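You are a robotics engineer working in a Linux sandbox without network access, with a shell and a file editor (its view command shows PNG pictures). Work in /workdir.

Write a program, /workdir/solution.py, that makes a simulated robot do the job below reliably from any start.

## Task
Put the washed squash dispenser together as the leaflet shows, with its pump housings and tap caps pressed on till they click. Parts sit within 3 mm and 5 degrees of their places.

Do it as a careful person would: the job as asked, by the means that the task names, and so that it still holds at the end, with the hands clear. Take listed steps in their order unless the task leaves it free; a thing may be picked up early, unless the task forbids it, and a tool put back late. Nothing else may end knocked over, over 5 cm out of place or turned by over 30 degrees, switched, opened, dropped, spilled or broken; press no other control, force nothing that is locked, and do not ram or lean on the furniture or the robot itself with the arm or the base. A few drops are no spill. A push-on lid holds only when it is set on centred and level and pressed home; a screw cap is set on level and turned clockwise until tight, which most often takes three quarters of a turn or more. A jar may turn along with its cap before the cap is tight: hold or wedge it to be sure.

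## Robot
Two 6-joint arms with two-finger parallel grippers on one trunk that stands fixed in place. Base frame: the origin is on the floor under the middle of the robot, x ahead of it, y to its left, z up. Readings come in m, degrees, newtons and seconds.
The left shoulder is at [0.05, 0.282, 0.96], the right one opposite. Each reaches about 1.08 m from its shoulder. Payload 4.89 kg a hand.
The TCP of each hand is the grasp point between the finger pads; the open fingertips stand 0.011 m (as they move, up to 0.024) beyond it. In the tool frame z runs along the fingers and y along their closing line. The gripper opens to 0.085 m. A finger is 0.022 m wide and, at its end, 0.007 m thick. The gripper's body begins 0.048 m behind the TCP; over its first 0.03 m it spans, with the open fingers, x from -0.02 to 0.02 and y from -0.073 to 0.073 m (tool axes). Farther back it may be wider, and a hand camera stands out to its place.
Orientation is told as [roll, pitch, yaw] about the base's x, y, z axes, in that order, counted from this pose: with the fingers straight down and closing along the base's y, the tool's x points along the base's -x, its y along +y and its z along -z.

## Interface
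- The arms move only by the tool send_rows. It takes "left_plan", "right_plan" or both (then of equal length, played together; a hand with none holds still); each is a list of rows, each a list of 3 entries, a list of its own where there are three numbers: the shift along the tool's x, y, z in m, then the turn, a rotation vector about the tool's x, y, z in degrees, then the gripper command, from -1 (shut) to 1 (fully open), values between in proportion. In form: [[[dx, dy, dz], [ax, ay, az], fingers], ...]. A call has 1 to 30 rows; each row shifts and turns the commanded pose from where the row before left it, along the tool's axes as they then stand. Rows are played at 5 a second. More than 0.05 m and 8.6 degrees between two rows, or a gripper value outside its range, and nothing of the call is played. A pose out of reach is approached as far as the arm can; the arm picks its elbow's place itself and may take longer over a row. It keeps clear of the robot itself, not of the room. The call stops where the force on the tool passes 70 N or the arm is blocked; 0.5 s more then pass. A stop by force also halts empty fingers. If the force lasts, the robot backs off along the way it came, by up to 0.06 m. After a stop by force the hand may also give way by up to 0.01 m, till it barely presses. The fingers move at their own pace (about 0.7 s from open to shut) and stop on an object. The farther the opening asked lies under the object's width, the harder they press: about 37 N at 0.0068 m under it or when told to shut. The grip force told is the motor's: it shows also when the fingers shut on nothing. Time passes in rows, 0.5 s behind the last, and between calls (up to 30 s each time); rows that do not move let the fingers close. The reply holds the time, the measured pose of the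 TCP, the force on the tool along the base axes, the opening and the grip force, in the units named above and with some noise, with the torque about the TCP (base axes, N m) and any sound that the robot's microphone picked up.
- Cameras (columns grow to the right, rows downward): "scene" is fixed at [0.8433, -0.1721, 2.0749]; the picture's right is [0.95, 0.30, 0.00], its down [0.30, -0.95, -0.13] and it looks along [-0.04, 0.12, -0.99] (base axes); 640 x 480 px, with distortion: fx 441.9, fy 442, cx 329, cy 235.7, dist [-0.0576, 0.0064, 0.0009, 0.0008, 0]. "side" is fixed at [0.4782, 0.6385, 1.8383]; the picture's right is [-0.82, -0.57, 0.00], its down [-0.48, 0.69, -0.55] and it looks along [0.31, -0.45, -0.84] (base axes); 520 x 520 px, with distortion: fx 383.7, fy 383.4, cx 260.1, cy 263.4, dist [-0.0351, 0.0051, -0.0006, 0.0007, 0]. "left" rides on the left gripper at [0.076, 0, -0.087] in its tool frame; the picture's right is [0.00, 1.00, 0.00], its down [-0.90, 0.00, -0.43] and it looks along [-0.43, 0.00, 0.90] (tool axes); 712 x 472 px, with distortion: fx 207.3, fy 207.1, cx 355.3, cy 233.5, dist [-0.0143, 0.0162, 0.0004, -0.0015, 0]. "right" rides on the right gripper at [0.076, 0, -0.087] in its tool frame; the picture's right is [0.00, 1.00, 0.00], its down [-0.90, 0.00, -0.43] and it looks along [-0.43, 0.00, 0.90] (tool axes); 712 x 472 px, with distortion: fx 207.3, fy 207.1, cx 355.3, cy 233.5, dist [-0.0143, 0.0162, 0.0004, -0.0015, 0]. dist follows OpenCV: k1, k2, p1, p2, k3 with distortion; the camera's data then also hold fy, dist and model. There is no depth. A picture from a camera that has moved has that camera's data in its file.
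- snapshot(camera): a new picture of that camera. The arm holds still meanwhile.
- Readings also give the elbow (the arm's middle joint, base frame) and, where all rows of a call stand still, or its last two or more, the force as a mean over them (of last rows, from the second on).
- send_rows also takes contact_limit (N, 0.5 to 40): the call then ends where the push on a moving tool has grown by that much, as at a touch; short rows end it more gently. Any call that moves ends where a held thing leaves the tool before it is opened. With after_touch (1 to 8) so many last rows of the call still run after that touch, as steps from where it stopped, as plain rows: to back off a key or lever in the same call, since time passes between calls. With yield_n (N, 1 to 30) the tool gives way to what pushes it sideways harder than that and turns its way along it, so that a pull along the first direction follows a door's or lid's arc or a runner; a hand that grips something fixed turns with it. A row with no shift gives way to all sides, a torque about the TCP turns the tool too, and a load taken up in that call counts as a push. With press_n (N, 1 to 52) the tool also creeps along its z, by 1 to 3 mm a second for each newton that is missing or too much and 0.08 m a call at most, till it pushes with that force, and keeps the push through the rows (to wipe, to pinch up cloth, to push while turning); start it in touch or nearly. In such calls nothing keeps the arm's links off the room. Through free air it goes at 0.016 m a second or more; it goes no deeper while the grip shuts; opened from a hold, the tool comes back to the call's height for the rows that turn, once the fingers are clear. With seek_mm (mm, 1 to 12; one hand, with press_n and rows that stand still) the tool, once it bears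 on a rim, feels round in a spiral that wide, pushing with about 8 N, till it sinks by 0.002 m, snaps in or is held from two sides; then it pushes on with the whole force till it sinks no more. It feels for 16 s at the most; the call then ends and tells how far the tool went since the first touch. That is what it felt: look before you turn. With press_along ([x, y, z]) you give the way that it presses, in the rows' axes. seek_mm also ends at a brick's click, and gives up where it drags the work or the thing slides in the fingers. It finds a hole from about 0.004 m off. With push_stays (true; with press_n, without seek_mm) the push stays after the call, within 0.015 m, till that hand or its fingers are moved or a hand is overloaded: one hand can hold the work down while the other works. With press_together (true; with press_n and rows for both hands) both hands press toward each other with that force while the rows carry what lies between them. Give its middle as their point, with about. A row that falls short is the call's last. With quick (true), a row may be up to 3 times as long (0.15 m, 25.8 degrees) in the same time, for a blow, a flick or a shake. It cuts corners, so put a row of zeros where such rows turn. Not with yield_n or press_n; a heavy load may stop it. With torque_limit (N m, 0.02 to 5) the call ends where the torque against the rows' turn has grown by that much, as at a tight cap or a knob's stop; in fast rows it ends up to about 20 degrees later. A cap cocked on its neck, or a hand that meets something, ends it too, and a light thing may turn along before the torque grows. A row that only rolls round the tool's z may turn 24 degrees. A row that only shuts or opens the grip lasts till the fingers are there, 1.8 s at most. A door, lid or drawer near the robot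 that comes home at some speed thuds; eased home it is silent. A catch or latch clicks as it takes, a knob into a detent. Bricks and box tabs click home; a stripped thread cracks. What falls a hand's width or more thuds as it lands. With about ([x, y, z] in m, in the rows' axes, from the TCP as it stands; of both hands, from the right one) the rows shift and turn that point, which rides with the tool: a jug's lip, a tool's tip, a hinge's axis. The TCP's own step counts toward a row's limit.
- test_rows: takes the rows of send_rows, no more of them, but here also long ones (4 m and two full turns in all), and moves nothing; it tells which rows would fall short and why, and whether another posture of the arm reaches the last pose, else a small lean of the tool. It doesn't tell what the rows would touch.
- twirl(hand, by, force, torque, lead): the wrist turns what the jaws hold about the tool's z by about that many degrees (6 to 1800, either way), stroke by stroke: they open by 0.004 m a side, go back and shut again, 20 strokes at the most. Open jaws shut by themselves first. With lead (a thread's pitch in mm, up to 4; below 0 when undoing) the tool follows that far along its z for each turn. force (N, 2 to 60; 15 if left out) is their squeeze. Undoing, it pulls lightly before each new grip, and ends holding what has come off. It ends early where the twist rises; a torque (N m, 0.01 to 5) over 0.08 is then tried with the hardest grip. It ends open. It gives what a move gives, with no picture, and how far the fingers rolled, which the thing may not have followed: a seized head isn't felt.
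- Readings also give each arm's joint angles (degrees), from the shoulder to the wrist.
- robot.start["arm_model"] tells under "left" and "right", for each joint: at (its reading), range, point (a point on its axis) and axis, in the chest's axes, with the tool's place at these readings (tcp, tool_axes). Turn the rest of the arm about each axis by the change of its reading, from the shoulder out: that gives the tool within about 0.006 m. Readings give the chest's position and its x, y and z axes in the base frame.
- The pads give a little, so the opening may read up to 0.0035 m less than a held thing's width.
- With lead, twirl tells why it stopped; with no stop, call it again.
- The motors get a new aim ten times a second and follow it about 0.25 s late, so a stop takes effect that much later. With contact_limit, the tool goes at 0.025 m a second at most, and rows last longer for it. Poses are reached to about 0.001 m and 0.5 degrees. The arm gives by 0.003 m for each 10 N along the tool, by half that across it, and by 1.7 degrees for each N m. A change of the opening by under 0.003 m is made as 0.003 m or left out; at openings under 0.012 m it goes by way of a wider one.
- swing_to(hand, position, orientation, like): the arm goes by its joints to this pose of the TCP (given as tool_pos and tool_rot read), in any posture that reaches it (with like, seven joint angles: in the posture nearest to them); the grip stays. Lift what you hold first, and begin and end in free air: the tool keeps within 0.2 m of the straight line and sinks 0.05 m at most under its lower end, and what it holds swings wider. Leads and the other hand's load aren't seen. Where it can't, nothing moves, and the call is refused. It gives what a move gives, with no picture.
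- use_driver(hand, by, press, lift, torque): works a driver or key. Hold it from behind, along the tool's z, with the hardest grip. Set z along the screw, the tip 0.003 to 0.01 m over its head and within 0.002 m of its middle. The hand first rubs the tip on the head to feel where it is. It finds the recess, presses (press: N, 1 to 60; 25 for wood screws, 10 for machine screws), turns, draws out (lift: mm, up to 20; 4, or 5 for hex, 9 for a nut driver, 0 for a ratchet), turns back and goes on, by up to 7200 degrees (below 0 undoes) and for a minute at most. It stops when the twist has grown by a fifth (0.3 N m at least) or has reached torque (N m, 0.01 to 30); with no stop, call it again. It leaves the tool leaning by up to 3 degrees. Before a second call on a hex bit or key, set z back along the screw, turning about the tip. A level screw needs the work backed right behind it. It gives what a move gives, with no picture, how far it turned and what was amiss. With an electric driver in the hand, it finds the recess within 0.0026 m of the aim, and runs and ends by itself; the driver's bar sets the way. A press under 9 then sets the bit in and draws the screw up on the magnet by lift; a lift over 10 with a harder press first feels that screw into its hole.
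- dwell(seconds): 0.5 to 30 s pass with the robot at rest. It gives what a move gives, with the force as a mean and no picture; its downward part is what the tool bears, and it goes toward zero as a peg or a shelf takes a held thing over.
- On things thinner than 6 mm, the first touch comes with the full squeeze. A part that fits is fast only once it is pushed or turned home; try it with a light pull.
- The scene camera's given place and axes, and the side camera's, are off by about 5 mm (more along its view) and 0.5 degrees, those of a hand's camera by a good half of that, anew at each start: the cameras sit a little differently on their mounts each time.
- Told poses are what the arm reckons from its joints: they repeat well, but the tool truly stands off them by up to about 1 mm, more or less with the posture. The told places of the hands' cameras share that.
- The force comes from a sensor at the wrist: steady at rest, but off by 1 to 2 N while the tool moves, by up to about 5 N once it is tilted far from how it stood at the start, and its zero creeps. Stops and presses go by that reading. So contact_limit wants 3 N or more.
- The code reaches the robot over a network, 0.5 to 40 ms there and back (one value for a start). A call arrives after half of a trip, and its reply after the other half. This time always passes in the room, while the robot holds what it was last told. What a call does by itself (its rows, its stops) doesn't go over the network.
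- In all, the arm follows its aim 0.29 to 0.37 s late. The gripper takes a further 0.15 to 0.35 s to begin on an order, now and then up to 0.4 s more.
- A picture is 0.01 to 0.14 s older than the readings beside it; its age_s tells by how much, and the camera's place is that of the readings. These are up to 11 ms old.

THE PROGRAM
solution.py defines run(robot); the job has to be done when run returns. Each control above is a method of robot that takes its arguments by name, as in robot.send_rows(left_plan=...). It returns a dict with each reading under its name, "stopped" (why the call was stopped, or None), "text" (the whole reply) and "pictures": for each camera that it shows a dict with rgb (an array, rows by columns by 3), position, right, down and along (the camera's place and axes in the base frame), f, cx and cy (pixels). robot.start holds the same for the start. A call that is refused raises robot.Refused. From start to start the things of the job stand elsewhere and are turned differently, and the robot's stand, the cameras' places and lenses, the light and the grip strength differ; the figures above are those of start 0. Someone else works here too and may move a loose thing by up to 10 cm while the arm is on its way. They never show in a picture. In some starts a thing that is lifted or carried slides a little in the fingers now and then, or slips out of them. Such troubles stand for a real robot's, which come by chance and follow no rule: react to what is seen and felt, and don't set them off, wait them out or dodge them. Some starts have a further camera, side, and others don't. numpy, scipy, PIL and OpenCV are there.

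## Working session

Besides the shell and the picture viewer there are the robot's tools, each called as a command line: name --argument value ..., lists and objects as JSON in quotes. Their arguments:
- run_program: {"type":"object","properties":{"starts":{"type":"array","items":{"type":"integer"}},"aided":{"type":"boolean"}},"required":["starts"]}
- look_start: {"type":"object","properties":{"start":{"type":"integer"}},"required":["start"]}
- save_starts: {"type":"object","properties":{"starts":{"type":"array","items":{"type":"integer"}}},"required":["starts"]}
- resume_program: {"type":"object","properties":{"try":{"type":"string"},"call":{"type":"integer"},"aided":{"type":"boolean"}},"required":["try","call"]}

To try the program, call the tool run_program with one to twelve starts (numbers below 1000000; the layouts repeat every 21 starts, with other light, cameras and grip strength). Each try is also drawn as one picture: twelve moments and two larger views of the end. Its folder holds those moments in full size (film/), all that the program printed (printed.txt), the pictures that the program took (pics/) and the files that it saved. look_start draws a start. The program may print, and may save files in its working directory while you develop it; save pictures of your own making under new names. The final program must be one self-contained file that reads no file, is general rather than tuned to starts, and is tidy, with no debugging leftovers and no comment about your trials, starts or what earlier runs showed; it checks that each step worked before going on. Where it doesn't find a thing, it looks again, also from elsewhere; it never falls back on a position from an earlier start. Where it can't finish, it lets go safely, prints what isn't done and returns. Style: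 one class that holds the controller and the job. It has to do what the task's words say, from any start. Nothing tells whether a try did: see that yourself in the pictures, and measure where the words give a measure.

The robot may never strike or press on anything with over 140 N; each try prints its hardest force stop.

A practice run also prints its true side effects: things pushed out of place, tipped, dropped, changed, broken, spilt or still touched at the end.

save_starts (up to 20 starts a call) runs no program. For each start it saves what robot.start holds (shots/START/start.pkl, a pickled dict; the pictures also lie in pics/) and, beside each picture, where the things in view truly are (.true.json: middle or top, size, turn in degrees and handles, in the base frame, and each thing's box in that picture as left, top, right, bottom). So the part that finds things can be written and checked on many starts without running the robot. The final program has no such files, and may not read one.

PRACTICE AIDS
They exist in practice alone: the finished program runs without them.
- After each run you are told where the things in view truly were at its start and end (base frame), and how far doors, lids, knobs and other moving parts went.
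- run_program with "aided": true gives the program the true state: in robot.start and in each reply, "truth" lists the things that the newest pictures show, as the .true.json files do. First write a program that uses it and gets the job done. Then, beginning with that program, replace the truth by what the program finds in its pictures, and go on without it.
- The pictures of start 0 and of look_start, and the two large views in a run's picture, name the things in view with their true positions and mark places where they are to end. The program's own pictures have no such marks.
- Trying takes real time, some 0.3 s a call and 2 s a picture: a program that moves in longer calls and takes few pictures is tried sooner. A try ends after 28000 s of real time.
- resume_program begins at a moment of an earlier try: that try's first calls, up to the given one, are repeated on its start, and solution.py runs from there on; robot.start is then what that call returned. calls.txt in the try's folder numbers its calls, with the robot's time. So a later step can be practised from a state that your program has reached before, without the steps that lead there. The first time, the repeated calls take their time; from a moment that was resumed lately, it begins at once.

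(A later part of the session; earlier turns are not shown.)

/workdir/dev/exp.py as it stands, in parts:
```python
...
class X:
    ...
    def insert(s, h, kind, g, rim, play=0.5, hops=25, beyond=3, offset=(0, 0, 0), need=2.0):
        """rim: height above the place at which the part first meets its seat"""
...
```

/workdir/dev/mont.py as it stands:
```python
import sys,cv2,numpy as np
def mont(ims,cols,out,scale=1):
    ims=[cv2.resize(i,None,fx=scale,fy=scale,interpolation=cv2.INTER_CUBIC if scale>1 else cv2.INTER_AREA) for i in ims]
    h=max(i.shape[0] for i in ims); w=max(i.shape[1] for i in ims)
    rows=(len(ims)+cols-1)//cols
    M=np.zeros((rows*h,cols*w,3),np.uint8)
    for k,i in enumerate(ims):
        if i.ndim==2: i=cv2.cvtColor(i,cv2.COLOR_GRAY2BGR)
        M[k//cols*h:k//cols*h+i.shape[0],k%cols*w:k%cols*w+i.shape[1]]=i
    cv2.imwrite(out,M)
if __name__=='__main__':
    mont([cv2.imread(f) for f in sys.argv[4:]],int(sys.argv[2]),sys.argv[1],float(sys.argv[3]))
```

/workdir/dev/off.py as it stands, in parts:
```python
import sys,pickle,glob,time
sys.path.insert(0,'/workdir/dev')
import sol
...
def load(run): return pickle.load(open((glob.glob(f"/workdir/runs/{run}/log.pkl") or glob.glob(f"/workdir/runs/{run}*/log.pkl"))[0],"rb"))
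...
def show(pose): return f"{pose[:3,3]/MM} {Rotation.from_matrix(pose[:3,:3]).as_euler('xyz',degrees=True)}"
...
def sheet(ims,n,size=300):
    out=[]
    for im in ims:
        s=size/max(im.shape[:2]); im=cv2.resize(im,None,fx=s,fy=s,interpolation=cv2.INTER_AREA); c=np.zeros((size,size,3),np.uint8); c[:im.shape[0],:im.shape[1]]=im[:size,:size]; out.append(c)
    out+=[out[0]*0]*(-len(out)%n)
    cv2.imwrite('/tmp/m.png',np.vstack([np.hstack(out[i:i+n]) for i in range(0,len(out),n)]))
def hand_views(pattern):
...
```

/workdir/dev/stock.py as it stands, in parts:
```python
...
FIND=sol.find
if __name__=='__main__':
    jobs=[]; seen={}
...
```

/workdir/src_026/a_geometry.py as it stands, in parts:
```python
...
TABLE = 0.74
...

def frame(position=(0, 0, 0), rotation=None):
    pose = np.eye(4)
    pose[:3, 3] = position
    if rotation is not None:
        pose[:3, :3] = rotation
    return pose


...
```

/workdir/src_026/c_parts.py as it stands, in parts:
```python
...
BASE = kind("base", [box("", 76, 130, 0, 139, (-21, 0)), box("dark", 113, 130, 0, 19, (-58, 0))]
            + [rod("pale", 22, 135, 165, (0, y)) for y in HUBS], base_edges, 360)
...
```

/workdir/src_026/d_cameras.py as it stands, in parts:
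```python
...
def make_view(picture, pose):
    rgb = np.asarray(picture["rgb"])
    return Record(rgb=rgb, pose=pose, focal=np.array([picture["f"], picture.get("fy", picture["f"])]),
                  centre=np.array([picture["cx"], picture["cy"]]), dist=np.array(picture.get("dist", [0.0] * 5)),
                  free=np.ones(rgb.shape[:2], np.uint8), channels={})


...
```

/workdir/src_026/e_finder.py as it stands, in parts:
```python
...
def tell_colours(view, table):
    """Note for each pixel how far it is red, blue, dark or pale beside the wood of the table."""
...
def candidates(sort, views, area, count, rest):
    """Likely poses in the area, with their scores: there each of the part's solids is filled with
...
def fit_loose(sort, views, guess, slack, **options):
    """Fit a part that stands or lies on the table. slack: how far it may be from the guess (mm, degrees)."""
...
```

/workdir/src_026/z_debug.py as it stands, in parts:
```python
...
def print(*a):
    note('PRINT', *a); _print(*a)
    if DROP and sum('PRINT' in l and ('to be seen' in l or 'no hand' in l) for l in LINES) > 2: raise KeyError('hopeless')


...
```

```bash
cd /workdir && for s in 2 3 4 7 9 10 11 13 14 15 18 19; do echo "== $s"; awk '/^==/{k=$4" "$5" "$6} /look [0-9]+ truth/{l=$0} /fit measure_load/{split($3,a,"/"); if (a[1]<0.75) print k, "|", l, "|", $0}' runs/026_start$s/notes.txt | sed 's/  */ /g' | cut -c1-170; done; echo; sed -n '/== #43/,/bowl seal/p' runs/026_start2/notes.txt | grep -v "find \|lower\|press feel" | cut -c1-170 | head -60
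```

```text
== 2
drip pan right | look 10 truth-est [-1. 0. 1.] tilt 1 yaw 0 | fit measure_load 0.45/29 d [-1. -0. -0.4] [-0.1 -0. -1. ]
drip pan right | look 11 truth-est [0. 0. 1.] tilt 0 yaw 0 | fit measure_load 0.48/31 d [-0.8 -0.1 -0.5] [-0.2 -0.1 -1.1]
drip grid left | look 25 truth-est [ 0. 0. -1.] tilt 1 yaw 0 | fit measure_load 0.48/40 d [ 0.4 -0. 0. ] [-0. -0. -0.2]
drip grid left | look 26 truth-est [-0. 0. -1.] tilt 1 yaw 0 | fit measure_load 0.44/37 d [ 0.6 -0. -0. ] [-0. -0.2 0. ]
drip grid left | look 27 truth-est [ 0. 1. -0.] tilt 1 yaw -0 | fit measure_load 0.48/40 d [0.1 0. 0. ] [ 0.1 0. -0.3]
drip grid left | look 28 truth-est [ 0. 0. -1.] tilt 1 yaw 0 | fit measure_load 0.37/31 d [0.5 0.1 0. ] [ 0.1 0.1 -0. ]
pump bush left | look 57 truth-est [-0. 0. 0.] tilt 0 yaw 0 | fit measure_load 0.63/19 d [-0. 0. 0.] [-0. 0.1 -0. ]
pump bush left | look 58 truth-est [-1. 0. -0.] tilt 0 yaw 0 | fit measure_load 0.47/14 d [-0.1 0. 0. ] [0. 0.1 0. ]
pump bush left | look 63 truth-est [-1. 1. 0.] tilt 0 yaw 0 | fit measure_load 0.60/18 d [0.3 0. 0. ] [ 0. -0.1 -0. ]
pump bush left | look 64 truth-est [-0. 1. 0.] tilt 0 yaw 0 | fit measure_load 0.63/19 d [ 0.4 0. -0. ] [ 0. -0.2 -0. ]
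impeller left cost | look 70 truth-est [-0. 1. 0.] tilt 0 yaw 0 | fit measure_load 0.62/20 d [ 0.1 0. -0. ] [-0. 0. -0.]
impeller left cost | look 71 truth-est [-0. 1. 0.] tilt 0 yaw 0 | fit measure_load 0.56/18 d [ 0.2 0. -0. ] [-0. 0. -0.]
impeller left cost | look 77 truth-est [-0. 1. -0.] tilt 0 yaw 0 | fit measure_load 0.72/23 d [-0.1 0. -0. ] [-0. 0. -0.]
pump housing left | look 81 truth-est [-0. 0. 1.] tilt 0 yaw 0 | fit measure_load 0.72/46 d [0.2 0. 0.1] [ 0.1 -0.4 -0. ]
tap piston left | look 117 truth-est [0. 1. 0.] tilt 1 yaw 0 | fit measure_load 0.56/5 d [-0.3 -0. -0. ] [-0. -0. 0.]
tap piston left | look 118 truth-est [-0. 0. -0.] tilt 1 yaw 0 | fit measure_load 0.67/6 d [-0.2 -0. 0. ] [-0. 0.1 -0. ]
tap piston left | look 119 truth-est [-0. 1. -1.] tilt 0 yaw 0 | fit measure_load 0.56/5 d [-0.2 0. 0. ] [0. 0.1 0. ]
tap piston right | look 123 truth-est [0. 1. 0.] tilt 0 yaw 0 | fit measure_load 0.33/3 d [ 0. 0. -0.] [0. 0. 0.]
tap piston right | look 124 truth-est [-0. 0. 0.] tilt 0 yaw 0 | fit measure_load 0.00/0 d [0. 0. 0.] [0. 0. 0.]
tap piston right | look 125 truth-est [-1. -0. -0.] tilt 0 yaw 0 | fit measure_load 0.00/0 d [0. 0. 0.] [0. 0. 0.]
== 3
pump bush right | look 54 truth-est [-0. 2. 1.] tilt 0 yaw 0 | fit measure_load 0.65/20 d [-0.2 -0. -0. ] [-0. -0. 0.]
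pump bush right | look 55 truth-est [-1. 2. -0.] tilt 0 yaw 0 | fit measure_load 0.53/17 d [-0.9 -0. 0. ] [ 0. -0. -0.]
pump bush right | look 59 truth-est [1. 1. 1.] tilt 0 yaw 0 | fit measure_load 0.74/23 d [ 0.7 -0. -0. ] [-0. -0.1 0. ]
pump bush right | look 61 truth-est [-1. 1. 1.] tilt 0 yaw 0 | fit measure_load 0.74/23 d [ 0. -0. -0.] [-0. -0.2 0. ]
impeller right cost | look 66 truth-est [-1. 1. -0.] tilt 1 yaw 0 | fit measure_load 0.58/19 d [-0. -0. 0.] [-0. 0. -0.]
impeller right cost | look 67 truth-est [-0. 1. -1.] tilt 0 yaw 0 | fit measure_load 0.59/19 d [ 0.3 -0. 0. ] [0. 0. 0.]
impeller right cost | look 72 truth-est [-0. 0. -0.] tilt 0 yaw 0 | fit measure_load 0.58/18 d [ 0. 0. -0.] [-0. 0. -0.]
impeller right cost | look 73 truth-est [-1. 1. 0.] tilt 0 yaw 0 | fit measure_load 0.74/23 d [-0. -0. 0.] [ 0. -0. -0.]
dispenser bowl right | look 118 truth-est [ 1. 0. -2.] tilt 1 yaw -0 | fit measure_load 0.57/90 d [-1. 1.6 -0.4] [0.8 0.5 0.2]
tap piston right | look 124 truth-est [0. 1. 0.] tilt 1 yaw 0 | fit measure_load 0.20/2 d [-0.2 0. -0. ] [ 0. -0. -0.]
tap piston right | look 125 truth-est [0. 1. 0.] tilt 0 yaw 0 | fit measure_load 0.70/7 d [-0. 0. 0.] [0. 0.3 0. ]
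tap piston right | look 126 truth-est [-0. 1. 0.] tilt 1 yaw 0 | fit measure_load 0.64/7 d [-0.2 0. 0. ] [0. 0.4 0. ]
tap piston right | look 130 truth-est [ 1. 0. -1.] tilt 1 yaw 0 | fit measure_load 0.36/4 d [ 0.4 -0. 0. ] [-0. 0.1 -0. ]
tap piston right | look 131 truth-est [-0. 0. -1.] tilt 1 yaw 0 | fit measure_load 0.50/5 d [ 0.1 -0. -0. ] [-0. -0.2 0. ]
tap piston right | look 132 truth-est [ 0. 1. -0.] tilt 1 yaw 0 | fit measure_load 0.56/5 d [-0.4 -0. -0. ] [ 0. -0. -0.]
bowl lid left | look 156 truth-est [-1. -0. 1.] tilt 0 yaw 0 | fit measure_load 0.44/23 d [ 0. -0. 0.1] [-0.1 0. -0.1]
== 4
drip pan left | look 19 truth-est [-17. 7. -2.] tilt 36 yaw 6 | fit measure_load 0.13/11 d [ 2.9 -0. 0. ] [ 0. 0. -0.8]
== 7
drip pan left | look 10 truth-est [-1. -0. 0.] tilt 0 yaw 0 | fit measure_load 0.34/22 d [-0.9 -0. -0.4] [-0.1 -0.2 -1.1]
drip pan left | look 11 truth-est [-0. -1. -1.] tilt 0 yaw 0 | fit measure_load 0.55/36 d [ 0.2 -0. -0.5] [-0.2 0.1 -0.2]
pump bush left | look 34 truth-est [ 0. 0. -0.] tilt 0 yaw 0 | fit measure_load 0.50/15 d [ 0.2 0. -0. ] [0. 0. 0.]
impeller right cost | look 52 truth-est [-0. -1. -1.] tilt 0 yaw 0 | fit measure_load 0.62/20 d [ 0.4 -0. -0.1] [0. 0. 0.]
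impeller right cost | look 53 truth-est [-0. -0. -1.] tilt 0 yaw 0 | fit measure_load 0.53/17 d [ 0.1 0. -0. ] [0. 0. 0.]
pump housing right | look 53 truth-est [-0. -0. -1.] tilt 0 yaw 0 | fit measure_load 0.72/47 d [ 0.2 -0. 0.3] [ 0. -0.3 -0. ]
tap piston right | look 93 truth-est [-1. -0. -0.] tilt 1 yaw 0 | fit measure_load 0.00/0 d [0. 0. 0.] [0. 0. 0.]
tap piston right | look 94 truth-est [-1. -0. -0.] tilt 1 yaw 0 | fit measure_load 0.56/5 d [-0.1 -0. 0. ] [-0. 0.1 -0. ]
tap piston right | look 95 truth-est [-0. -0. -0.] tilt 1 yaw 0 | fit measure_load 0.62/5 d [-0.4 -0. -0. ] [-0. 0. -0.]
tap piston right | look 99 truth-est [-1. -0. -1.] tilt 1 yaw 0 | fit measure_load 0.25/2 d [-0.2 -0. -0. ] [-0. 0. -0.]
tap piston right | look 100 truth-est [-1. -1. -0.] tilt 1 yaw 0 | fit measure_load 0.56/5 d [-0.1 -0. 0. ] [-0. 0.3 -0. ]
bowl lid left | look 127 truth-est [ 1. 1. -8.] tilt 1 yaw -1 | fit measure_load 0.46/22 d [-0. -3.5 -0.1] [-0.4 0. -0.3]
bowl lid left | look 128 truth-est [ 0. 1. -8.] tilt 0 yaw -1 | fit measure_load 0.52/25 d [-0. -3.4 -0.1] [-0.4 0. -0.2]
bowl lid left | look 129 truth-est [ 1. 1. -9.] tilt 1 yaw -1 | fit measure_load 0.44/21 d [ 0. -3.2 -0.2] [-0.5 -0.1 -0.5]
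bowl lid left | look 130 truth-est [ 0. 1. -8.] tilt 0 yaw -1 | fit measure_load 0.54/26 d [ 0. -3.4 -0.1] [-0.4 -0. -0.4]
bowl lid right | look 161 truth-est [-0. -0. -4.] tilt 0 yaw -0 | fit measure_load 0.56/29 d [-1.8 0.2 -0.3] [0.5 0.9 0.7]
bowl lid right | look 162 truth-est [-0. -1. -5.] tilt 0 yaw 0 | fit measure_load 0.56/29 d [-1.8 0.2 -0.3] [0.4 0.9 0.7]
bowl lid left | look 180 truth-est [0. 1. 0.] tilt 0 yaw 0 | fit measure_load 0.54/27 d [ 0. 0.1 -0. ] [-0.1 -0. 0.1]
== 9
drip pan left | look 10 truth-est [-1. 0. 1.] tilt 0 yaw 0 | fit measure_load 0.38/23 d [-1. -0.1 -0.8] [-0.3 -0. -1. ]
drip pan left | look 11 truth-est [-1. -0. 0.] tilt 0 yaw 0 | fit measure_load 0.44/27 d [-0.8 -0.1 -1. ] [-0.4 0.1 -1.1]
pump bush left | look 42 truth-est [-1. 0. 1.] tilt 0 yaw 0 | fit measure_load 0.73/22 d [ 0.2 -0. 0. ] [-0. -0. 0.]
pump bush left | look 43 truth-est [-1. -0. 1.] tilt 0 yaw 0 | fit measure_load 0.60/18 d [ 0.5 -0. -0. ] [ 0. -0.2 -0. ]
pump bush left | look 50 truth-est [-0. -0. -0.] tilt 0 yaw 0 | fit measure_load 0.68/19 d [-0.5 0. -0. ] [0. 0. 0.]
impeller left cost | look 56 truth-est [-1. 0. 0.] tilt 0 yaw 0 | fit measure_load 0.62/21 d [-0. -0. 0.] [0. 0. 0.]
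== 10
drip pan left | look 10 truth-est [-0. 1. -1.] tilt 1 yaw -0 | fit measure_load 0.41/27 d [-0.7 -0.2 -1.8] [-0.8 -0.1 -0.9]
drip pan left | look 11 truth-est [-0. 0. -0.] tilt 0 yaw -1 | fit measure_load 0.36/23 d [-1.1 -0.1 -1. ] [-0.4 0.1 -0.9]
pump bush right | look 61 truth-est [-0. -0. 1.] tilt 0 yaw 0 | fit measure_load 0.53/16 d [ 0.5 0. -0. ] [ 0. -0.2 -0. ]
pump bush right | look 62 truth-est [-1. -0. 0.] tilt 0 yaw 0 | fit measure_load 0.37/11 d [-0.3 0. 0. ] [ 0. -0. -0.]
== 11
drip pan left | look 10 truth-est [-1. 1. -1.] tilt 0 yaw -0 | fit measure_load 0.30/20 d [-0.5 -0.1 -0.7] [-0.2 -0. -1. ]
drip pan left | look 11 truth-est [0. 0. 0.] tilt 0 yaw 0 | fit measure_load 0.48/32 d [-0.5 -0.1 -0.7] [-0.3 -0.1 -0.9]
pump bush right | look 34 truth-est [ 0. -0. 1.] tilt 0 yaw 0 | fit measure_load 0.70/21 d [ 0.2 -0. 0. ] [-0. -0.1 0. ]
pump bush right | look 35 truth-est [-1. -0. 1.] tilt 0 yaw 0 | fit measure_load 0.67/20 d [ 0.1 -0. 0. ] [-0. 0.1 -0. ]
pump bush right | look 40 truth-est [-1. -0. 0.] tilt 1 yaw 0 | fit measure_load 0.70/21 d [0.1 0. 0. ] [ 0. -0.1 -0. ]
pump bush right | look 41 truth-est [-1. 0. -0.] tilt 1 yaw 0 | fit measure_load 0.60/18 d [ 0.2 -0. -0. ] [ 0. -0.1 -0. ]
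impeller right cost | look 46 truth-est [-1. -0. -0.] tilt 0 yaw 0 | fit measure_load 0.60/18 d [ 0.3 -0. 0. ] [0. 0. 0.]
impeller right cost | look 47 truth-est [-1. 0. -1.] tilt 0 yaw 0 | fit measure_load 0.63/19 d [ 0.1 -0. -0. ] [0. 0. 0.]
impeller right cost | look 52 truth-est [-1. 0. -0.] tilt 0 yaw 0 | fit measure_load 0.50/15 d [-0. -0. -0.] [0. 0. 0.]
impeller right cost | look 53 truth-est [-0. 0. -0.] tilt 0 yaw 0 | fit measure_load 0.43/13 d [ 0.1 -0. 0. ] [ 0. -0. -0.]
tap piston right | look 93 truth-est [-1. 1. -0.] tilt 1 yaw 0 | fit measure_load 0.00/0 d [0. 0. 0.] [0. 0. 0.]
tap piston right | look 95 truth-est [-1. 0. 0.] tilt 1 yaw 0 | fit measure_load 0.50/4 d [-0.3 -0. -0. ] [ 0. -0. -0.]
tap piston right | look 99 truth-est [-0. 1. -0.] tilt 0 yaw 0 | fit measure_load 0.00/0 d [0. 0. 0.] [0. 0. 0.]
tap piston right | look 100 truth-est [-1. 0. 0.] tilt 0 yaw 0 | fit measure_load 0.00/0 d [0. 0. 0.] [0. 0. 0.]
tap piston right | look 101 truth-est [-0. 0. 0.] tilt 0 yaw 0 | fit measure_load 0.00/0 d [0. 0. 0.] [0. 0. 0.]
== 13
drip pan right | look 9 truth-est [ 1. -0. -2.] tilt 1 yaw -0 | fit measure_load 0.58/45 d [ 0.4 0. -0.4] [0.2 0.1 0.1]
drip pan right | look 10 truth-est [ 0. -1. -3.] tilt 1 yaw -0 | fit measure_load 0.64/49 d [ 1. 0.2 -2. ] [0.9 0.1 0.3]
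drip pan right | look 11 truth-est [ 0. -1. -4.] tilt 1 yaw -0 | fit measure_load 0.38/29 d [1.6 0. 0. ] [-0. 0. 0.6]
pump bush right | look 40 truth-est [ 0. -2. 0.] tilt 0 yaw 0 | fit measure_load 0.70/21 d [ 0.1 0. -0. ] [ 0. -0.1 -0. ]
impeller right cost | look 46 truth-est [ 0. -1. -0.] tilt 1 yaw 0 | fit measure_load 0.73/24 d [ 0. 0. -0.] [-0. 0. -0.]
impeller right cost | look 52 truth-est [ 0. -1. -1.] tilt 1 yaw 0 | fit measure_load 0.55/18 d [ 0.1 -0. -0. ] [-0. 0. -0.]
pump housing right | look 63 truth-est [152. 578. 109.] tilt 0 yaw 0 | fit measure_load 0.69/45 d [0.2 0. 0. ] [-0. 0.1 -0. ]
pump housing right | look 63 truth-est [152. 578. 109.] tilt 0 yaw 0 | fit measure_load 0.69/45 d [0.5 0. 0.2] [-0.1 -0.2 0. ]
pump housing right | look 63 truth-est [152. 578. 109.] tilt 0 yaw 0 | fit measure_load 0.72/47 d [0.3 0. 0.4] [-0.1 -0. 0. ]
dispenser bowl left | look 87 truth-est [ 2. -0. -1.] tilt 1 yaw 0 | fit measure_load 0.57/121 d [-1.8 -1. -0.9] [-0.3 0.8 -0.2]
dispenser bowl left | look 88 truth-est [-1. -1. -1.] tilt 1 yaw -0 | fit measure_load 0.71/150 d [-2.3 -0.9 -1.3] [-0.3 1.1 -0.4]
tap piston left | look 93 truth-est [-1. -0. 0.] tilt 0 yaw 0 | fit measure_load 0.00/0 d [0. 0. 0.] [0. 0. 0.]
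tap piston left | look 94 truth-est [-1. 1. -0.] tilt 0 yaw 0 | fit measure_load 0.67/6 d [-0.1 -0. 0. ] [-0. 0.2 -0. ]
tap piston left | look 95 truth-est [-1. -0. 0.] tilt 0 yaw 0 | fit measure_load 0.56/5 d [-0.2 0. -0. ] [0. 0. 0.]
tap piston right | look 99 truth-est [-0. 0. -0.] tilt 0 yaw 0 | fit measure_load 0.00/0 d [0. 0. 0.] [0. 0. 0.]
tap piston right | look 100 truth-est [-1. 0. -1.] tilt 0 yaw 0 | fit measure_load 0.12/1 d [0.4 0. 0. ] [0. 0.1 0. ]
tap piston right | look 101 truth-est [-0. -0. -0.] tilt 0 yaw 0 | fit measure_load 0.00/0 d [0. 0. 0.] [0. 0. 0.]
bowl lid right | look 124 truth-est [-0. -1. -1.] tilt 0 yaw -0 | fit measure_load 0.51/25 d [-0. 0. 0.] [-0. 0. 0.]
== 14
drip pan right | look 10 truth-est [-1. 0. 1.] tilt 0 yaw -0 | fit measure_load 0.56/42 d [ 0. 0. -0.4] [0.1 0. 0.2]
drip pan right | look 11 truth-est [-0. -0. -0.] tilt 0 yaw -0 | fit measure_load 0.41/30 d [-0.6 0. -0.6] [ 0.2 -0.4 1. ]
pump bush right | look 34 truth-est [0. 1. 0.] tilt 0 yaw 0 | fit measure_load 0.70/21 d [-0.5 0. 0. ] [0. 0.1 0. ]
pump bush right | look 35 truth-est [0. 1. 0.] tilt 0 yaw 0 | fit measure_load 0.63/19 d [-0.6 0. 0. ] [0. 0.1 0. ]
pump bush right | look 40 truth-est [-1. 1. 1.] tilt 0 yaw 0 | fit measure_load 0.70/21 d [-0. 0. 0.] [0. 0. 0.]
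pump bush right | look 41 truth-est [-0. 1. 1.] tilt 0 yaw 0 | fit measure_load 0.63/19 d [0.3 0. 0. ] [ 0. -0.2 -0. ]
pump housing right | look 53 truth-est [0. 0. 0.] tilt 0 yaw 0 | fit measure_load 0.74/48 d [ 0.5 -0. -0.6] [-0.1 0.4 -0. ]
pump housing right | look 53 truth-est [0. 0. 0.] tilt 0 yaw 0 | fit measure_load 0.69/44 d [ 0.2 0. -0.1] [-0.1 0.7 -0. ]
spray tube right | look 79 truth-est [-0. 1. 0.] tilt 0 yaw 0 | fit measure_load 0.74/14 d [ 0. -0. 0.] [-0. 0. -0.]
spray tube right | look 83 truth-est [ 0. -0. 1.] tilt 0 yaw 0 | fit measure_load 0.65/15 d [0.2 0. 0. ] [0.1 0. 0. ]
spray tube right | look 85 truth-est [1. 0. 1.] tilt 0 yaw 0 | fit measure_load 0.74/14 d [0. 0. 0.] [ 0. -0. -0.]
tap piston right | look 101 truth-est [-0. -0. -0.] tilt 2 yaw 0 | fit measure_load 0.56/5 d [-0.7 0. -0. ] [ 0. -0.2 -0. ]
tap piston right | look 102 truth-est [-1. -0. -0.] tilt 2 yaw 0 | fit measure_load 0.56/5 d [-0.4 -0. -0. ] [-0. -0.1 0. ]
tap piston right | look 103 truth-est [-1. 0. -0.] tilt 2 yaw 0 | fit measure_load 0.60/6 d [-0.7 -0. 0. ] [-0. 0.1 -0. ]
tap piston right | look 107 truth-est [-1. 1. -0.] tilt 2 yaw 0 | fit measure_load 0.30/3 d [-0.2 -0. -0. ] [-0. 0. -0.]
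tap piston right | look 108 truth-est [-1. -1. -0.] tilt 2 yaw 0 | fit measure_load 0.44/4 d [ 0.1 -0. 0. ] [-0. 0.1 -0. ]
== 15
drip pan right | look 10 truth-est [-1. 0. 1.] tilt 1 yaw 0 | fit measure_load 0.64/46 d [ 0.3 0. -0.4] [0.2 0.1 0.1]
drip pan right | look 11 truth-est [-0. -0. 1.] tilt 1 yaw 0 | fit measure_load 0.55/40 d [ 0.4 0.1 -0.5] [ 0.2 -0.1 0.2]
pump bush left | look 33 truth-est [-1. -0. 0.] tilt 0 yaw 0 | fit measure_load 0.37/11 d [-0.4 0. 0. ] [0. 0.1 0. ]
pump bush left | look 34 truth-est [-1. 0. 0.] tilt 0 yaw 0 | fit measure_load 0.47/14 d [-0.1 0. 0. ] [0. 0. 0.]
pump bush left | look 35 truth-est [-1. -0. -0.] tilt 0 yaw 0 | fit measure_load 0.67/20 d [ 0.4 0. -0. ] [ 0. -0.1 -0. ]
pump bush left | look 41 truth-est [-0. 1. 1.] tilt 1 yaw 0 | fit measure_load 0.70/21 d [ 0.1 0. -0. ] [ 0. -0.1 -0. ]
impeller right cost | look 46 truth-est [-1. -0. 1.] tilt 1 yaw 0 | fit measure_load 0.42/13 d [ 0. -0. 0.] [ 0. -0. -0.]
impeller right cost | look 52 truth-est [-0. -0. 2.] tilt 0 yaw 0 | fit measure_load 0.65/20 d [-0.1 -0. -0. ] [ 0. -0. -0.]
pump housing right | look 53 truth-est [-1. -0. 1.] tilt 0 yaw 0 | fit measure_load 0.72/47 d [ 0.3 0. -0.6] [-0. -0.3 0. ]
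pump housing right | look 53 truth-est [-1. -0. 1.] tilt 0 yaw 0 | fit measure_load 0.58/38 d [-0. 0. 0.1] [-0.1 -0.1 0. ]
pump housing right | look 53 truth-est [-1. -0. 1.] tilt 0 yaw 0 | fit measure_load 0.62/40 d [-0. 0. 0.1] [-0. -0.2 0. ]
pump housing right | look 53 truth-est [-1. -0. 1.] tilt 0 yaw 0 | fit measure_load 0.74/48 d [ 0.4 0. -0.5] [-0. -0.5 0. ]
pump housing right | look 53 truth-est [-1. -0. 1.] tilt 0 yaw 0 | fit measure_load 0.71/46 d [ 0.4 0. -0.2] [-0.1 -0.4 0. ]
pump housing right | look 53 truth-est [-1. -0. 1.] tilt 0 yaw 0 | fit measure_load 0.69/45 d [-0.2 0. 0.1] [0. 0. 0.]
tap piston right | look 93 truth-est [-1. -0. -0.] tilt 1 yaw 0 | fit measure_load 0.00/0 d [0. 0. 0.] [0. 0. 0.]
tap piston right | look 94 truth-est [-1. -0. -0.] tilt 1 yaw 0 | fit measure_load 0.00/0 d [0. 0. 0.] [0. 0. 0.]
tap piston right | look 95 truth-est [-0. -1. 1.] tilt 1 yaw 0 | fit measure_load 0.50/4 d [-0.1 -0. -0. ] [ 0. -0. -0.]
tap piston right | look 99 truth-est [-0. -0. -1.] tilt 0 yaw 0 | fit measure_load 0.25/2 d [-0.2 -0. -0. ] [-0. -0. 0.]
tap piston right | look 100 truth-est [-1. 0. 0.] tilt 0 yaw 0 | fit measure_load 0.44/4 d [-0.2 0. -0. ] [0. 0.1 0. ]
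tap piston right | look 101 truth-est [-1. -0. 0.] tilt 0 yaw 0 | fit measure_load 0.38/3 d [0.3 0. 0. ] [-0. 0.2 -0. ]
bowl lid right | look 124 truth-est [ 2. 0. -5.] tilt 5 yaw -0 | fit measure_load 0.31/16 d [ 0.1 -0. -0.1] [-0. -0.3 0.8]
bowl lid right | look 125 truth-est [ 2. 0. -5.] tilt 5 yaw 0 | fit measure_load 0.40/21 d [ 0.2 -0. 0.1] [-0.1 -1. -0.1]
bowl lid right | look 126 truth-est [ 2. -0. -4.] tilt 4 yaw 0 | fit measure_load 0.27/14 d [ 0.1 -0. -0.1] [-0. -0.3 0.7]
bowl lid right | look 127 truth-est [ 2. -0. -4.] tilt 4 yaw -0 | fit measure_load 0.48/25 d [ 0.2 -0. 0.1] [-0.1 -1. -0.1]
bowl lid right | look 138 truth-est [-1. -0. 2.] tilt 0 yaw 0 | fit measure_load 0.52/27 d [-0. 0. 0.1] [ 0.1 0.1 -0. ]
bowl lid right | look 139 truth-est [-1. -0. -4.] tilt 1 yaw -0 | fit measure_load 0.54/28 d [-0.5 -0. -0.5] [-0.1 1.3 0. ]
bowl lid right | look 140 truth-est [-1. -0. -3.] tilt 0 yaw -0 | fit measure_load 0.33/17 d [-2.1 -0.2 -0.3] [-0.4 0.8 -0.9]
bowl lid right | look 141 truth-est [-1. -0. -2.] tilt 0 yaw -0 | fit measure_load 0.44/23 d [-1.3 -0. -0.5] [-0. 1.4 -0. ]
bowl lid right | look 152 truth-est [-1. -1. -6.] tilt 1 yaw -1 | fit measure_load 0.13/7 d [-2.7 -0.1 -0.3] [-0.3 1.1 -1.2]
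bowl lid right | look 153 truth-est [-1. -0. -6.] tilt 1 yaw -0 | fit measure_load 0.42/22 d [-2.7 0. -0.1] [ 0. 0.5 -0.1]
bowl lid right | look 154 truth-est [-2. -0. -4.] tilt 1 yaw -0 | fit measure_load 0.23/12 d [-2.4 -0.2 -0.3] [-0.4 1. -1.2]
bowl lid right | look 155 truth-est [-1. -1. -3.] tilt 0 yaw -0 | fit measure_load 0.60/31 d [-2. 0.2 -0.3] [0.5 0.9 0.4]
bowl lid right | look 186 truth-est [-1. 0. 1.] tilt 0 yaw -0 | fit measure_load 0.69/36 d [ 0.6 -0. 0.1] [-0.1 0.1 0.1]
== 18
drip pan left | look 10 truth-est [1. 1. 1.] tilt 0 yaw 0 | fit measure_load 0.56/40 d [-0.7 0. -0.5] [ 0.2 -0.4 1. ]
drip pan left | look 11 truth-est [1. 1. 1.] tilt 0 yaw 0 | fit measure_load 0.44/32 d [-0.7 0.1 -0.7] [ 0.3 -0.3 1.1]
pump bush left | look 42 truth-est [1. 1. 1.] tilt 0 yaw 0 | fit measure_load 0.63/19 d [ 0.6 0. -0. ] [ 0. -0. -0.]
pump bush left | look 43 truth-est [1. 1. 0.] tilt 0 yaw 0 | fit measure_load 0.63/19 d [ 0.7 -0. -0. ] [0. 0. 0.]
pump bush left | look 44 truth-est [1. 0. 0.] tilt 0 yaw 0 | fit measure_load 0.50/15 d [0. 0. 0.] [-0. -0.2 0. ]
pump bush left | look 48 truth-est [2. 1. 1.] tilt 0 yaw 0 | fit measure_load 0.73/22 d [ 0.1 -0. -0. ] [-0. -0.2 0. ]
pump bush left | look 49 truth-est [1. 2. 0.] tilt 0 yaw 0 | fit measure_load 0.68/21 d [ 0.2 0. -0. ] [0. 0.1 0. ]
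impeller left cost | look 56 truth-est [0. 2. 0.] tilt 0 yaw 0 | fit measure_load 0.61/19 d [-0.1 0. -0.1] [-0. 0. -0.]
impeller right cost | look 61 truth-est [-1. -0. 0.] tilt 1 yaw 0 | fit measure_load 0.62/20 d [ 0.4 -0. -0. ] [0. 0. 0.]
impeller right cost | look 62 truth-est [-0. -0. 0.] tilt 1 yaw 0 | fit measure_load 0.53/17 d [0.4 0. 0. ] [-0. -0. 0.]
pump housing right | look 66 truth-est [-0. 1. 1.] tilt 0 yaw 0 | fit measure_load 0.72/46 d [-0. 0. 0.1] [0. 0.1 0. ]
tap piston right | look 102 truth-est [-0. 1. 0.] tilt 1 yaw 0 | fit measure_load 0.00/0 d [0. 0. 0.] [0. 0. 0.]
tap piston right | look 103 truth-est [-0. 0. -0.] tilt 0 yaw 0 | fit measure_load 0.00/0 d [0. 0. 0.] [0. 0. 0.]
tap piston right | look 108 truth-est [-0. 0. 0.] tilt 0 yaw 0 | fit measure_load 0.00/0 d [0. 0. 0.] [0. 0. 0.]
tap piston right | look 109 truth-est [-1. 1. -0.] tilt 0 yaw 0 | fit measure_load 0.00/0 d [0. 0. 0.] [0. 0. 0.]
tap piston right | look 110 truth-est [-0. 0. 0.] tilt 0 yaw 0 | fit measure_load 0.00/0 d [0. 0. 0.] [0. 0. 0.]
== 19
drip pan left | look 10 truth-est [-0. 0. 1.] tilt 0 yaw 0 | fit measure_load 0.40/27 d [-0.9 -0. -0.3] [-0.1 -0.1 -0.9]
drip pan left | look 11 truth-est [-0. -0. 1.] tilt 0 yaw -1 | fit measure_load 0.51/35 d [-0.8 -0. -0.4] [-0.1 -0. -0.9]
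pump bush right | look 44 truth-est [-0. 0. 1.] tilt 0 yaw 0 | fit measure_load 0.63/19 d [0.1 0. 0. ] [ 0. -0. -0.]
pump bush right | look 45 truth-est [-0. 0. 1.] tilt 0 yaw 0 | fit measure_load 0.63/19 d [0.2 0. 0. ] [ 0. -0.1 -0. ]
pump bush right | look 50 truth-est [-1. -0. 0.] tilt 0 yaw 0 | fit measure_load 0.60/18 d [-0. 0. -0.] [0. 0.1 0. ]
pump bush right | look 51 truth-est [-0. -1. 0.] tilt 0 yaw 0 | fit measure_load 0.67/20 d [-0.2 0. 0. ] [-0. 0.1 -0. ]
impeller right cost | look 56 truth-est [-1. -0. -0.] tilt 0 yaw 0 | fit measure_load 0.59/19 d [ 0.2 -0. -0. ] [0. 0. 0.]
impeller right cost | look 57 truth-est [-1. -0. 0.] tilt 0 yaw 0 | fit measure_load 0.53/17 d [ 0.2 -0. -0. ] [0. 0. 0.]
impeller right cost | look 62 truth-est [-0. -1. 0.] tilt 0 yaw 0 | fit measure_load 0.67/22 d [0. 0. 0.] [-0. -0. 0.]
pump housing right | look 63 truth-est [-1. 0. -0.] tilt 0 yaw 0 | fit measure_load 0.72/47 d [0.2 0. 0.2] [ 0. -0.2 -0. ]
spray tube right | look 79 truth-est [-0. 0. 1.] tilt 0 yaw 0 | fit measure_load 0.74/14 d [ 0.5 -0. -0. ] [-0.1 0.1 -0. ]
tap piston left | look 103 truth-est [-1. 0. -0.] tilt 0 yaw 0 | fit measure_load 0.38/3 d [ 1.1 0. -0. ] [-0. 0. -0.]
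tap piston left | look 104 truth-est [-0. -1. 0.] tilt 0 yaw 0 | fit measure_load 0.50/5 d [ 0.9 0. -0. ] [0. 0. 0.]
tap piston left | look 105 truth-est [-0. -0. -0.] tilt 0 yaw 0 | fit measure_load 0.44/4 d [1.1 0. 0. ] [-0. 0. -0.]
tap piston right | look 109 truth-est [-0. 1. -0.] tilt 1 yaw 0 | fit measure_load 0.10/1 d [ 1. -0. -0.] [0. 0. 0.]
tap piston right | look 110 truth-est [-0. -0. 0.] tilt 1 yaw 0 | fit measure_load 0.30/3 d [ 0.1 -0. -0. ] [0. 0. 0.]
tap piston right | look 111 truth-est [-1. 0. 1.] tilt 1 yaw 0 | fit measure_load 0.50/5 d [-0.3 -0. -0. ] [ 0. -0. -0.]

== #43 t=106 drip grid left cost 3.6 lean 32 w14 from [645.5 401.7 786.8] roll 8 to [761.1  99.9 801.7] roll 165  0.0s
   look 14 
   fit approach 1.00/84 d [-1.7 -0.8 -0. ] [ 0. -0. -0.2]
== #46 t=116 drip grid left cost 3.2 lean 32 w14 from [643.7 400.9 786.8] roll 8 to [761.1  99.9 801.7] roll 165  0.0s
   grip 14.0 36.7N
   TEXT #50 ['stopped in row 5 (left hand): the held thing left the tool; the commanded pose is now the measured one']
PRINT trying again: the drip grid slipped out of the fingers
```

```bash
cd /workdir && sed -n '1,95p' runs/026_start4/notes.txt | grep -v "find [^d]" | cut -c1-170 | tail -50;  echo; sed -n '/== #586/,$p' runs/026_start19/notes.txt | grep -v "find [^b]" | cut -c1-170 | head -40
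```

```text
   fit camera_mount 0.90/177 d [-1.1 -0.7 1.5] [-0.1 -0.1 -0.1]
   fit camera_mount 0.92/180 d [-1.6 -0.1 2.5] [-0.1 0. 0.3]
   find dispenser bowl 0.28@981,265,-9 0.08@870,-258,157
   find drip pan 0.62@668,-9,4
   find drip grid 0.15@1228,261,13
   find dispenser bowl 0.28@981,265,-9 0.08@870,-258,157
   find drip grid 0.17@1228,262,14
   find dispenser bowl 0.54@981,264,-9 0.12@871,-258,157
   find drip pan 0.64@668,-9,4
   find drip grid 0.19@1228,261,14
   find dispenser bowl 0.12@871,-258,157
   find drip grid 0.19@1228,261,14
   find dispenser bowl 0.67@981,264,-9 0.14@871,-258,157
   find drip pan 0.65@668,-9,4
   find drip grid 0.21@1228,260,14
   find dispenser bowl 0.14@871,-258,157
   find drip grid 0.02@461,-331,76
== #38 t=107 drip pan left cost 3.5 lean 40 w3 from [ 665.  -112.7  776. ] roll 145 to [713.3  49.6 788.6] roll -111  0.0s
   look 17 
   fit approach 1.00/91 d [ 0.3 0.5 -0.8] [-0. -0. -0.]
== #41 t=147 drip pan left cost 3.0 lean 40 w3 from [ 665.2 -112.2  775.3] roll 145 to [713.3  49.6 788.6] roll -111  0.0s
   grip 2.9 32.0N
   look 18 truth-est [-1.  0.  0.] tilt 0 yaw 0
   fit measure_load 1.00/68 d [-0.4 -0. -0.3] [-0.2 0.1 0.1]
   look 19 truth-est [-17.   7.  -2.] tilt 36 yaw 6
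   TILTED 19 ['drip pan [764. 102. 860.] tilt 36 yaw -165.0']
   fit measure_load 0.13/11 d [ 2.9 -0. 0. ] [ 0. 0. -0.8]
   TEXT #50 ['stopped in row 6 (left hand): the held thing left the tool; the commanded pose is now the measured one']
PRINT trying again: the drip pan slipped out of the fingers
   TILTED 20 ['drip pan [771. 141. 765.] tilt 9 yaw -135.0']
   find dispenser bowl 0.32@981,264,-9 0.05@871,-259,157
   find drip pan 0.28@780,144,-45
   find drip grid 0.11@1301,178,86
   find dispenser bowl 0.32@981,264,-9 0.05@871,-259,157
   find drip pan 0.22@774,137,-44
   find drip grid 0.11@1301,178,86

== #586 t=1058 bowl lid right cost 2.3 lean 40 w60 from [ 934.  -408.8  775.8] roll -144 to [ 879.4  -20.2 1038.7] roll 100  0.0s
   grip 60.0 45.7N
   look 127 truth-est [-0.  0.  2.] tilt 0 yaw 0
   fit measure_load 1.00/49 d [0. 0. 0.1] [-0. -0.1 0.1]
   TEXT #592 ['heard: thud', 'stopped in row 26 (right hand): the held thing left the tool; the commanded pose is now the measured one']
PRINT trying again: the bowl lid slipped out of the fingers
   TILTED 128 ['bowl lid [ 826. -170.  756.] tilt 160 yaw 92.0']
   find bowl lid 0.88@983,501,126 0.37@828,-174,-177
   find bowl lid 0.37@828,-174,-177
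== #612 t=1116 bowl lid right cost 1.6 lean 40 w60 from [ 828.8 -180.1  776.2] roll 81 to [ 879.7  -20.5 1038.6] roll 100  0.0s
   look 136 
   fit approach 0.44/34 d [ 1.8 -3.7 0.1] [-0. -0. -0.7]
PRINT trying again: the bowl lid isn't where it was
   find bowl lid 0.82@983,502,126 0.38@828,-175,2
   find bowl lid 0.38@828,-175,2
== #636 t=1174 bowl lid left cost 1.7 lean 40 w14 from [ 818.4 -175.1  780.1] roll 149 to [ 870.   -14.1 1042.7] roll 161  0.0s
   look 145 
   fit approach 0.59/40 d [-3.9 1.8 0.4] [ 0. -0. -0.1]
== #639 t=1185 bowl lid left cost 1.4 lean 40 w14 from [ 814.5 -173.4  780.4] roll 149 to [ 870.   -14.1 1042.7] roll 161  0.0s
PRINT trying again: something is in the way to the bowl lid
   TILTED 146 ['bowl lid [ 826. -176.  755.] tilt 180 yaw 92.0']
   find bowl lid 0.93@983,502,126 0.34@831,-175,2
   find bowl lid 0.34@831,-175,2
== #661 t=1231 bowl lid right cost 2.6 lean 40 w60 from [ 831.4 -181.2  776.9] roll 82 to [ 879.4  -19.4 1038.4] roll 100  0.0s
   look 154 
   fit approach 0.49/36 d [-0.8 -1.6 -0. ] [-0. 0. 0.2]
PRINT trying again: the bowl lid isn't where it was
   find bowl lid 0.90@983,502,126 0.42@830,-181,2
== #685 t=1287 bowl lid left cost 2.8 lean 40 w60 from [978.2 498.1 774.8] roll 159 to [ 879.8  118.9 1038.9] roll -91  0.0s
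   look 163 
   fit approach 1.00/75 d [ 0.7 -0.4 0.6] [-0. -0. -0.]
== #688 t=1300 bowl lid left cost 2.2 lean 40 w60 from [978.1 498.9 775.4] roll 159 to [ 879.8  118.9 1038.9] roll -91  0.1s
   grip 60.0 44.8N
   look 164 truth-est [-1. -1.  1.] tilt 0 yaw 0
   fit measure_load 1.00/49 d [-0. 0.1 0.2] [ 0.2 0.1 -0. ]
   look 165 truth-est [-0.  1.  1.] tilt 0 yaw -0
   fit measure_load 0.80/39 d [ 0. -0. 0.1] [ 0. -0.1 -0. ]
   look 166 truth-est [1. 1. 1.] tilt 0 yaw 0
   fit measure_load 0.94/46 d [ 0. -0.1 0.1] [-0. -0.1 0. ]
   fit line_up 0.85/67 d [ 1. -0.5 -0.7] [0. 0. 0.1]
```

```bash
cd /workdir && head -12 runs/026_start4/notes.txt | cut -c1-200; for s in 2 3 4 7 9 10 11 13 14 15 18 19; do grep -m2 "find base" runs/026_start$s/notes.txt; done; ls runs/026_start4 runs/026_start4/pics | head -30; ls shots; sed -n '/== #50\|slipped/,/bowl seal/p' runs/026_start2/notes.txt | grep -v "find \|lower\|press feel" | cut -c1-150 | sed -n 2,40p
```

```text
   fit camera_mount 0.90/177 d [-1.1 -0.7 1.5] [-0.1 -0.1 -0.1]
   fit camera_mount 0.92/180 d [-1.6 -0.1 2.5] [-0.1 0. 0.3]
   find base 0.19@851,-78,-90
   find dispenser bowl 0.28@981,265,-9 0.08@870,-258,157
   find bowl lid 0.14@1279,238,-79 0.10@273,139,-71
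   find drip pan 0.62@668,-9,4
   find drip grid 0.15@1228,261,13
   find pump housing 0.65@744,199,-82 0.51@694,-197,-82
   find spray tube 0.10@1352,169,-82 0.07@1371,167,-82
   find rack 0.00@694,-198,56
   find bowl seal 0.01@656,-284,-82 0.01@625,147,-82
   find tap cap 0.92@660,-290,-82 0.66@648,147,-82
   find base 0.50@905,111,-0
   find base 0.46@905,3,-0
   find base 0.19@851,-78,-90
   find base 0.45@907,2,-0
   find base 0.49@898,6,-0
   find base 0.43@889,2,-0
   find base 0.44@902,5,0
   find base 0.46@892,55,0
   find base 0.48@748,-516,-45
   find base 0.50@893,-5,0
   find base 0.46@897,-48,-0
   find base 0.47@897,56,-0
runs/026_start4:
calls.txt
film
film.png
log.pkl
notes.txt
pics
printed.txt
solution.py

runs/026_start4/pics:
000_left.json
000_left.png
000_right.json
000_right.png
000_scene.json
000_scene.png
000_side.json
000_side.png
004_scene.json
004_scene.png
008_left.json
008_left.png
011_left.json
011_left.png
013_left.json
013_left.png
016_left.json
016_left.png
018_left.json
0
1
10
11
12
13
14
15
16
17
18
19
2
3
4
5
6
7
8
9
```

View /workdir/runs/026_start4/film.png

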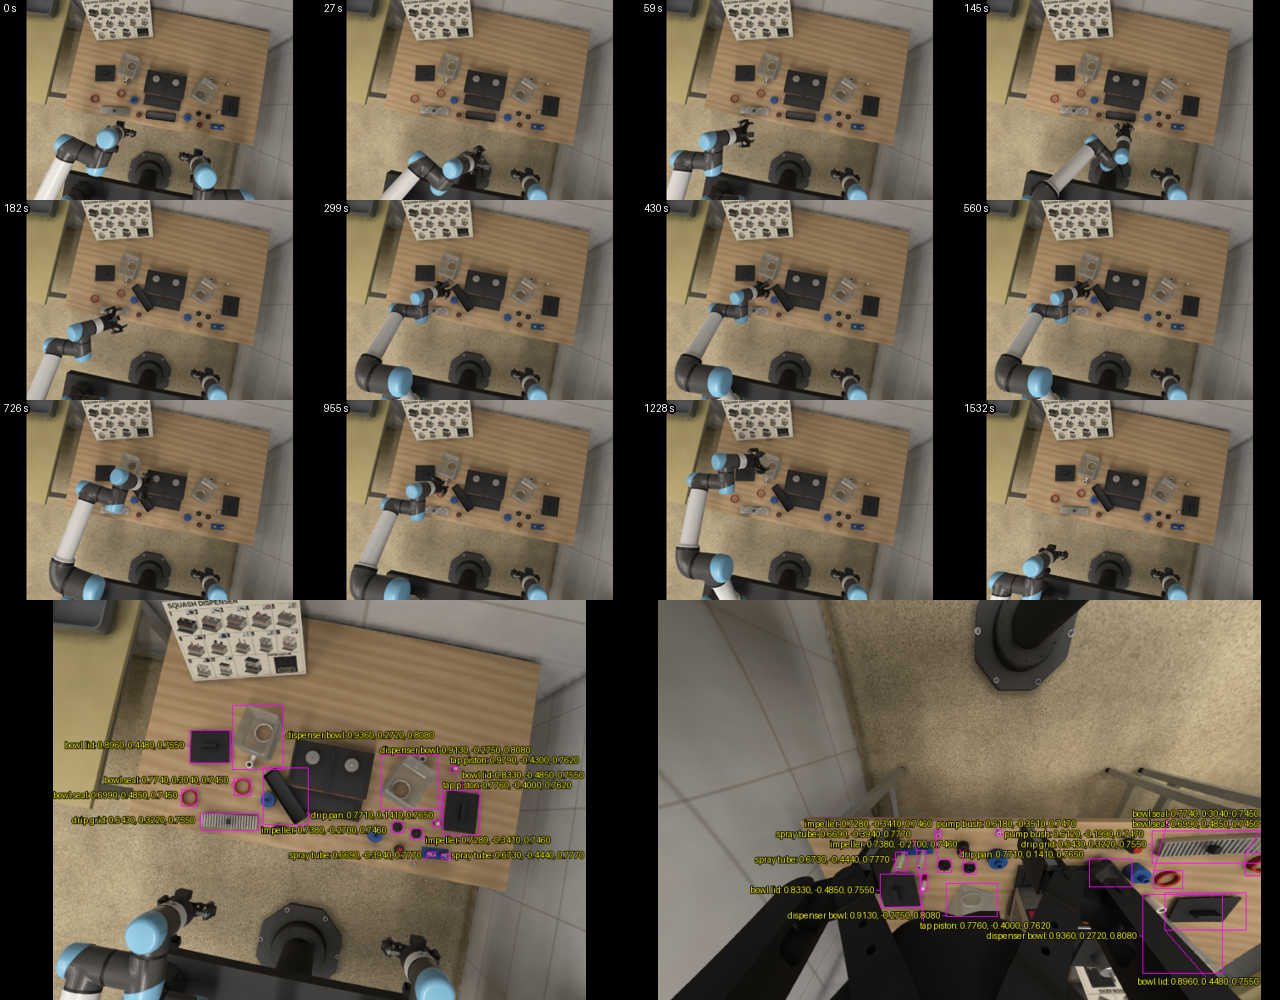

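```bash
cd /workdir && cat > dev/tb.py <<'EOF'
import sys,json; sys.path.insert(0,'/workdir/dev')
from off import *
def scene(path):
    j=json.load(open(path.replace('.png','.json'))); j['rgb']=cv2.imread(path)[:,:,::-1].copy()
    return make_view(j,frame(j['position'],np.transpose([j[k] for k in ('right','down','along')])))
if __name__=='__main__':
    v=scene('runs/026_start4/pics/004_scene.png')
    area=Record(pose=frame([0.85,0,TABLE]),half=(0.45,0.9)); tell_colours(v,area)
    c=sorted(candidates(BASE,[v],area,3,frame()),key=lambda e:-e.score)
    for e in c[:11]:
        o=fit_loose(BASE,[v],e.pose,4); print(round(float(e.score),2),show(e.pose),round(o.score,2),show(o.pose))
    a=np.hstack([v.rgb[:,:,::-1]/255.,v.colours[...,[1,3,2]]])[130:330]
    a=np.hstack([a[:,200:440],a[:,840:1080]])
    cv2.imwrite('/tmp/m.png',cv2.resize((a*255).astype(np.uint8),None,fx=2.5,fy=2.5))
EOF
python3 dev/tb.py
```

```text
0.64 [858. -84. 740.] [  0.    0.  -87.9] 0.29 [851.4 -77.6 740. ] [  0.   -0.  -89.6]
0.55 [862.  84. 740.] [ 0.  0. 88.] 0.23 [856.9  75.2 740. ] [-0.  -0.  89.6]
0.52 [806.  -8. 740.] [0. 0. 0.] 0.23 [808.3  -7.7 740. ] [-0.   0.   3.6]
0.49 [686.  -4. 740.] [  0.    0.  178.7] 0.18 [684.4  -4.9 740. ] [ -0.    0.  172.5]
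0.48 [802.  -8. 740.] [ 0.   0.  -5.2] 0.19 [806.5  -0.7 740. ] [-0.   0.  -8.4]
0.48 [686. -12. 740.] [   0.     0.  -173.3] 0.27 [686.3 -11.5 740. ] [   0.    -0.  -164.4]
0.46 [1210.  776.  740.] [  0.   0. 168.] 0.05 [1209.7  778.7  740. ] [  0.   0. 168.]
0.45 [1254.  716.  740.] [  0.    0.  -93.3] 0.05 [1251.5  719.   740. ] [  0.   -0.  -90.1]
0.4 [1258.  716.  740.] [ 0.   0.  93.4] 0.11 [1259.   714.1  740. ] [-0.   0.  97.8]
0.4 [1286.  776.  740.] [ 0.   0.  26.7] 0.13 [1284.9  778.7  740. ] [-0.  -0.  26.7]
0.39 [402.   4. 740.] [0. 0. 0.] 0.24 [402.2   0.7 740. ] [ 0.   0.  -3.4]
```

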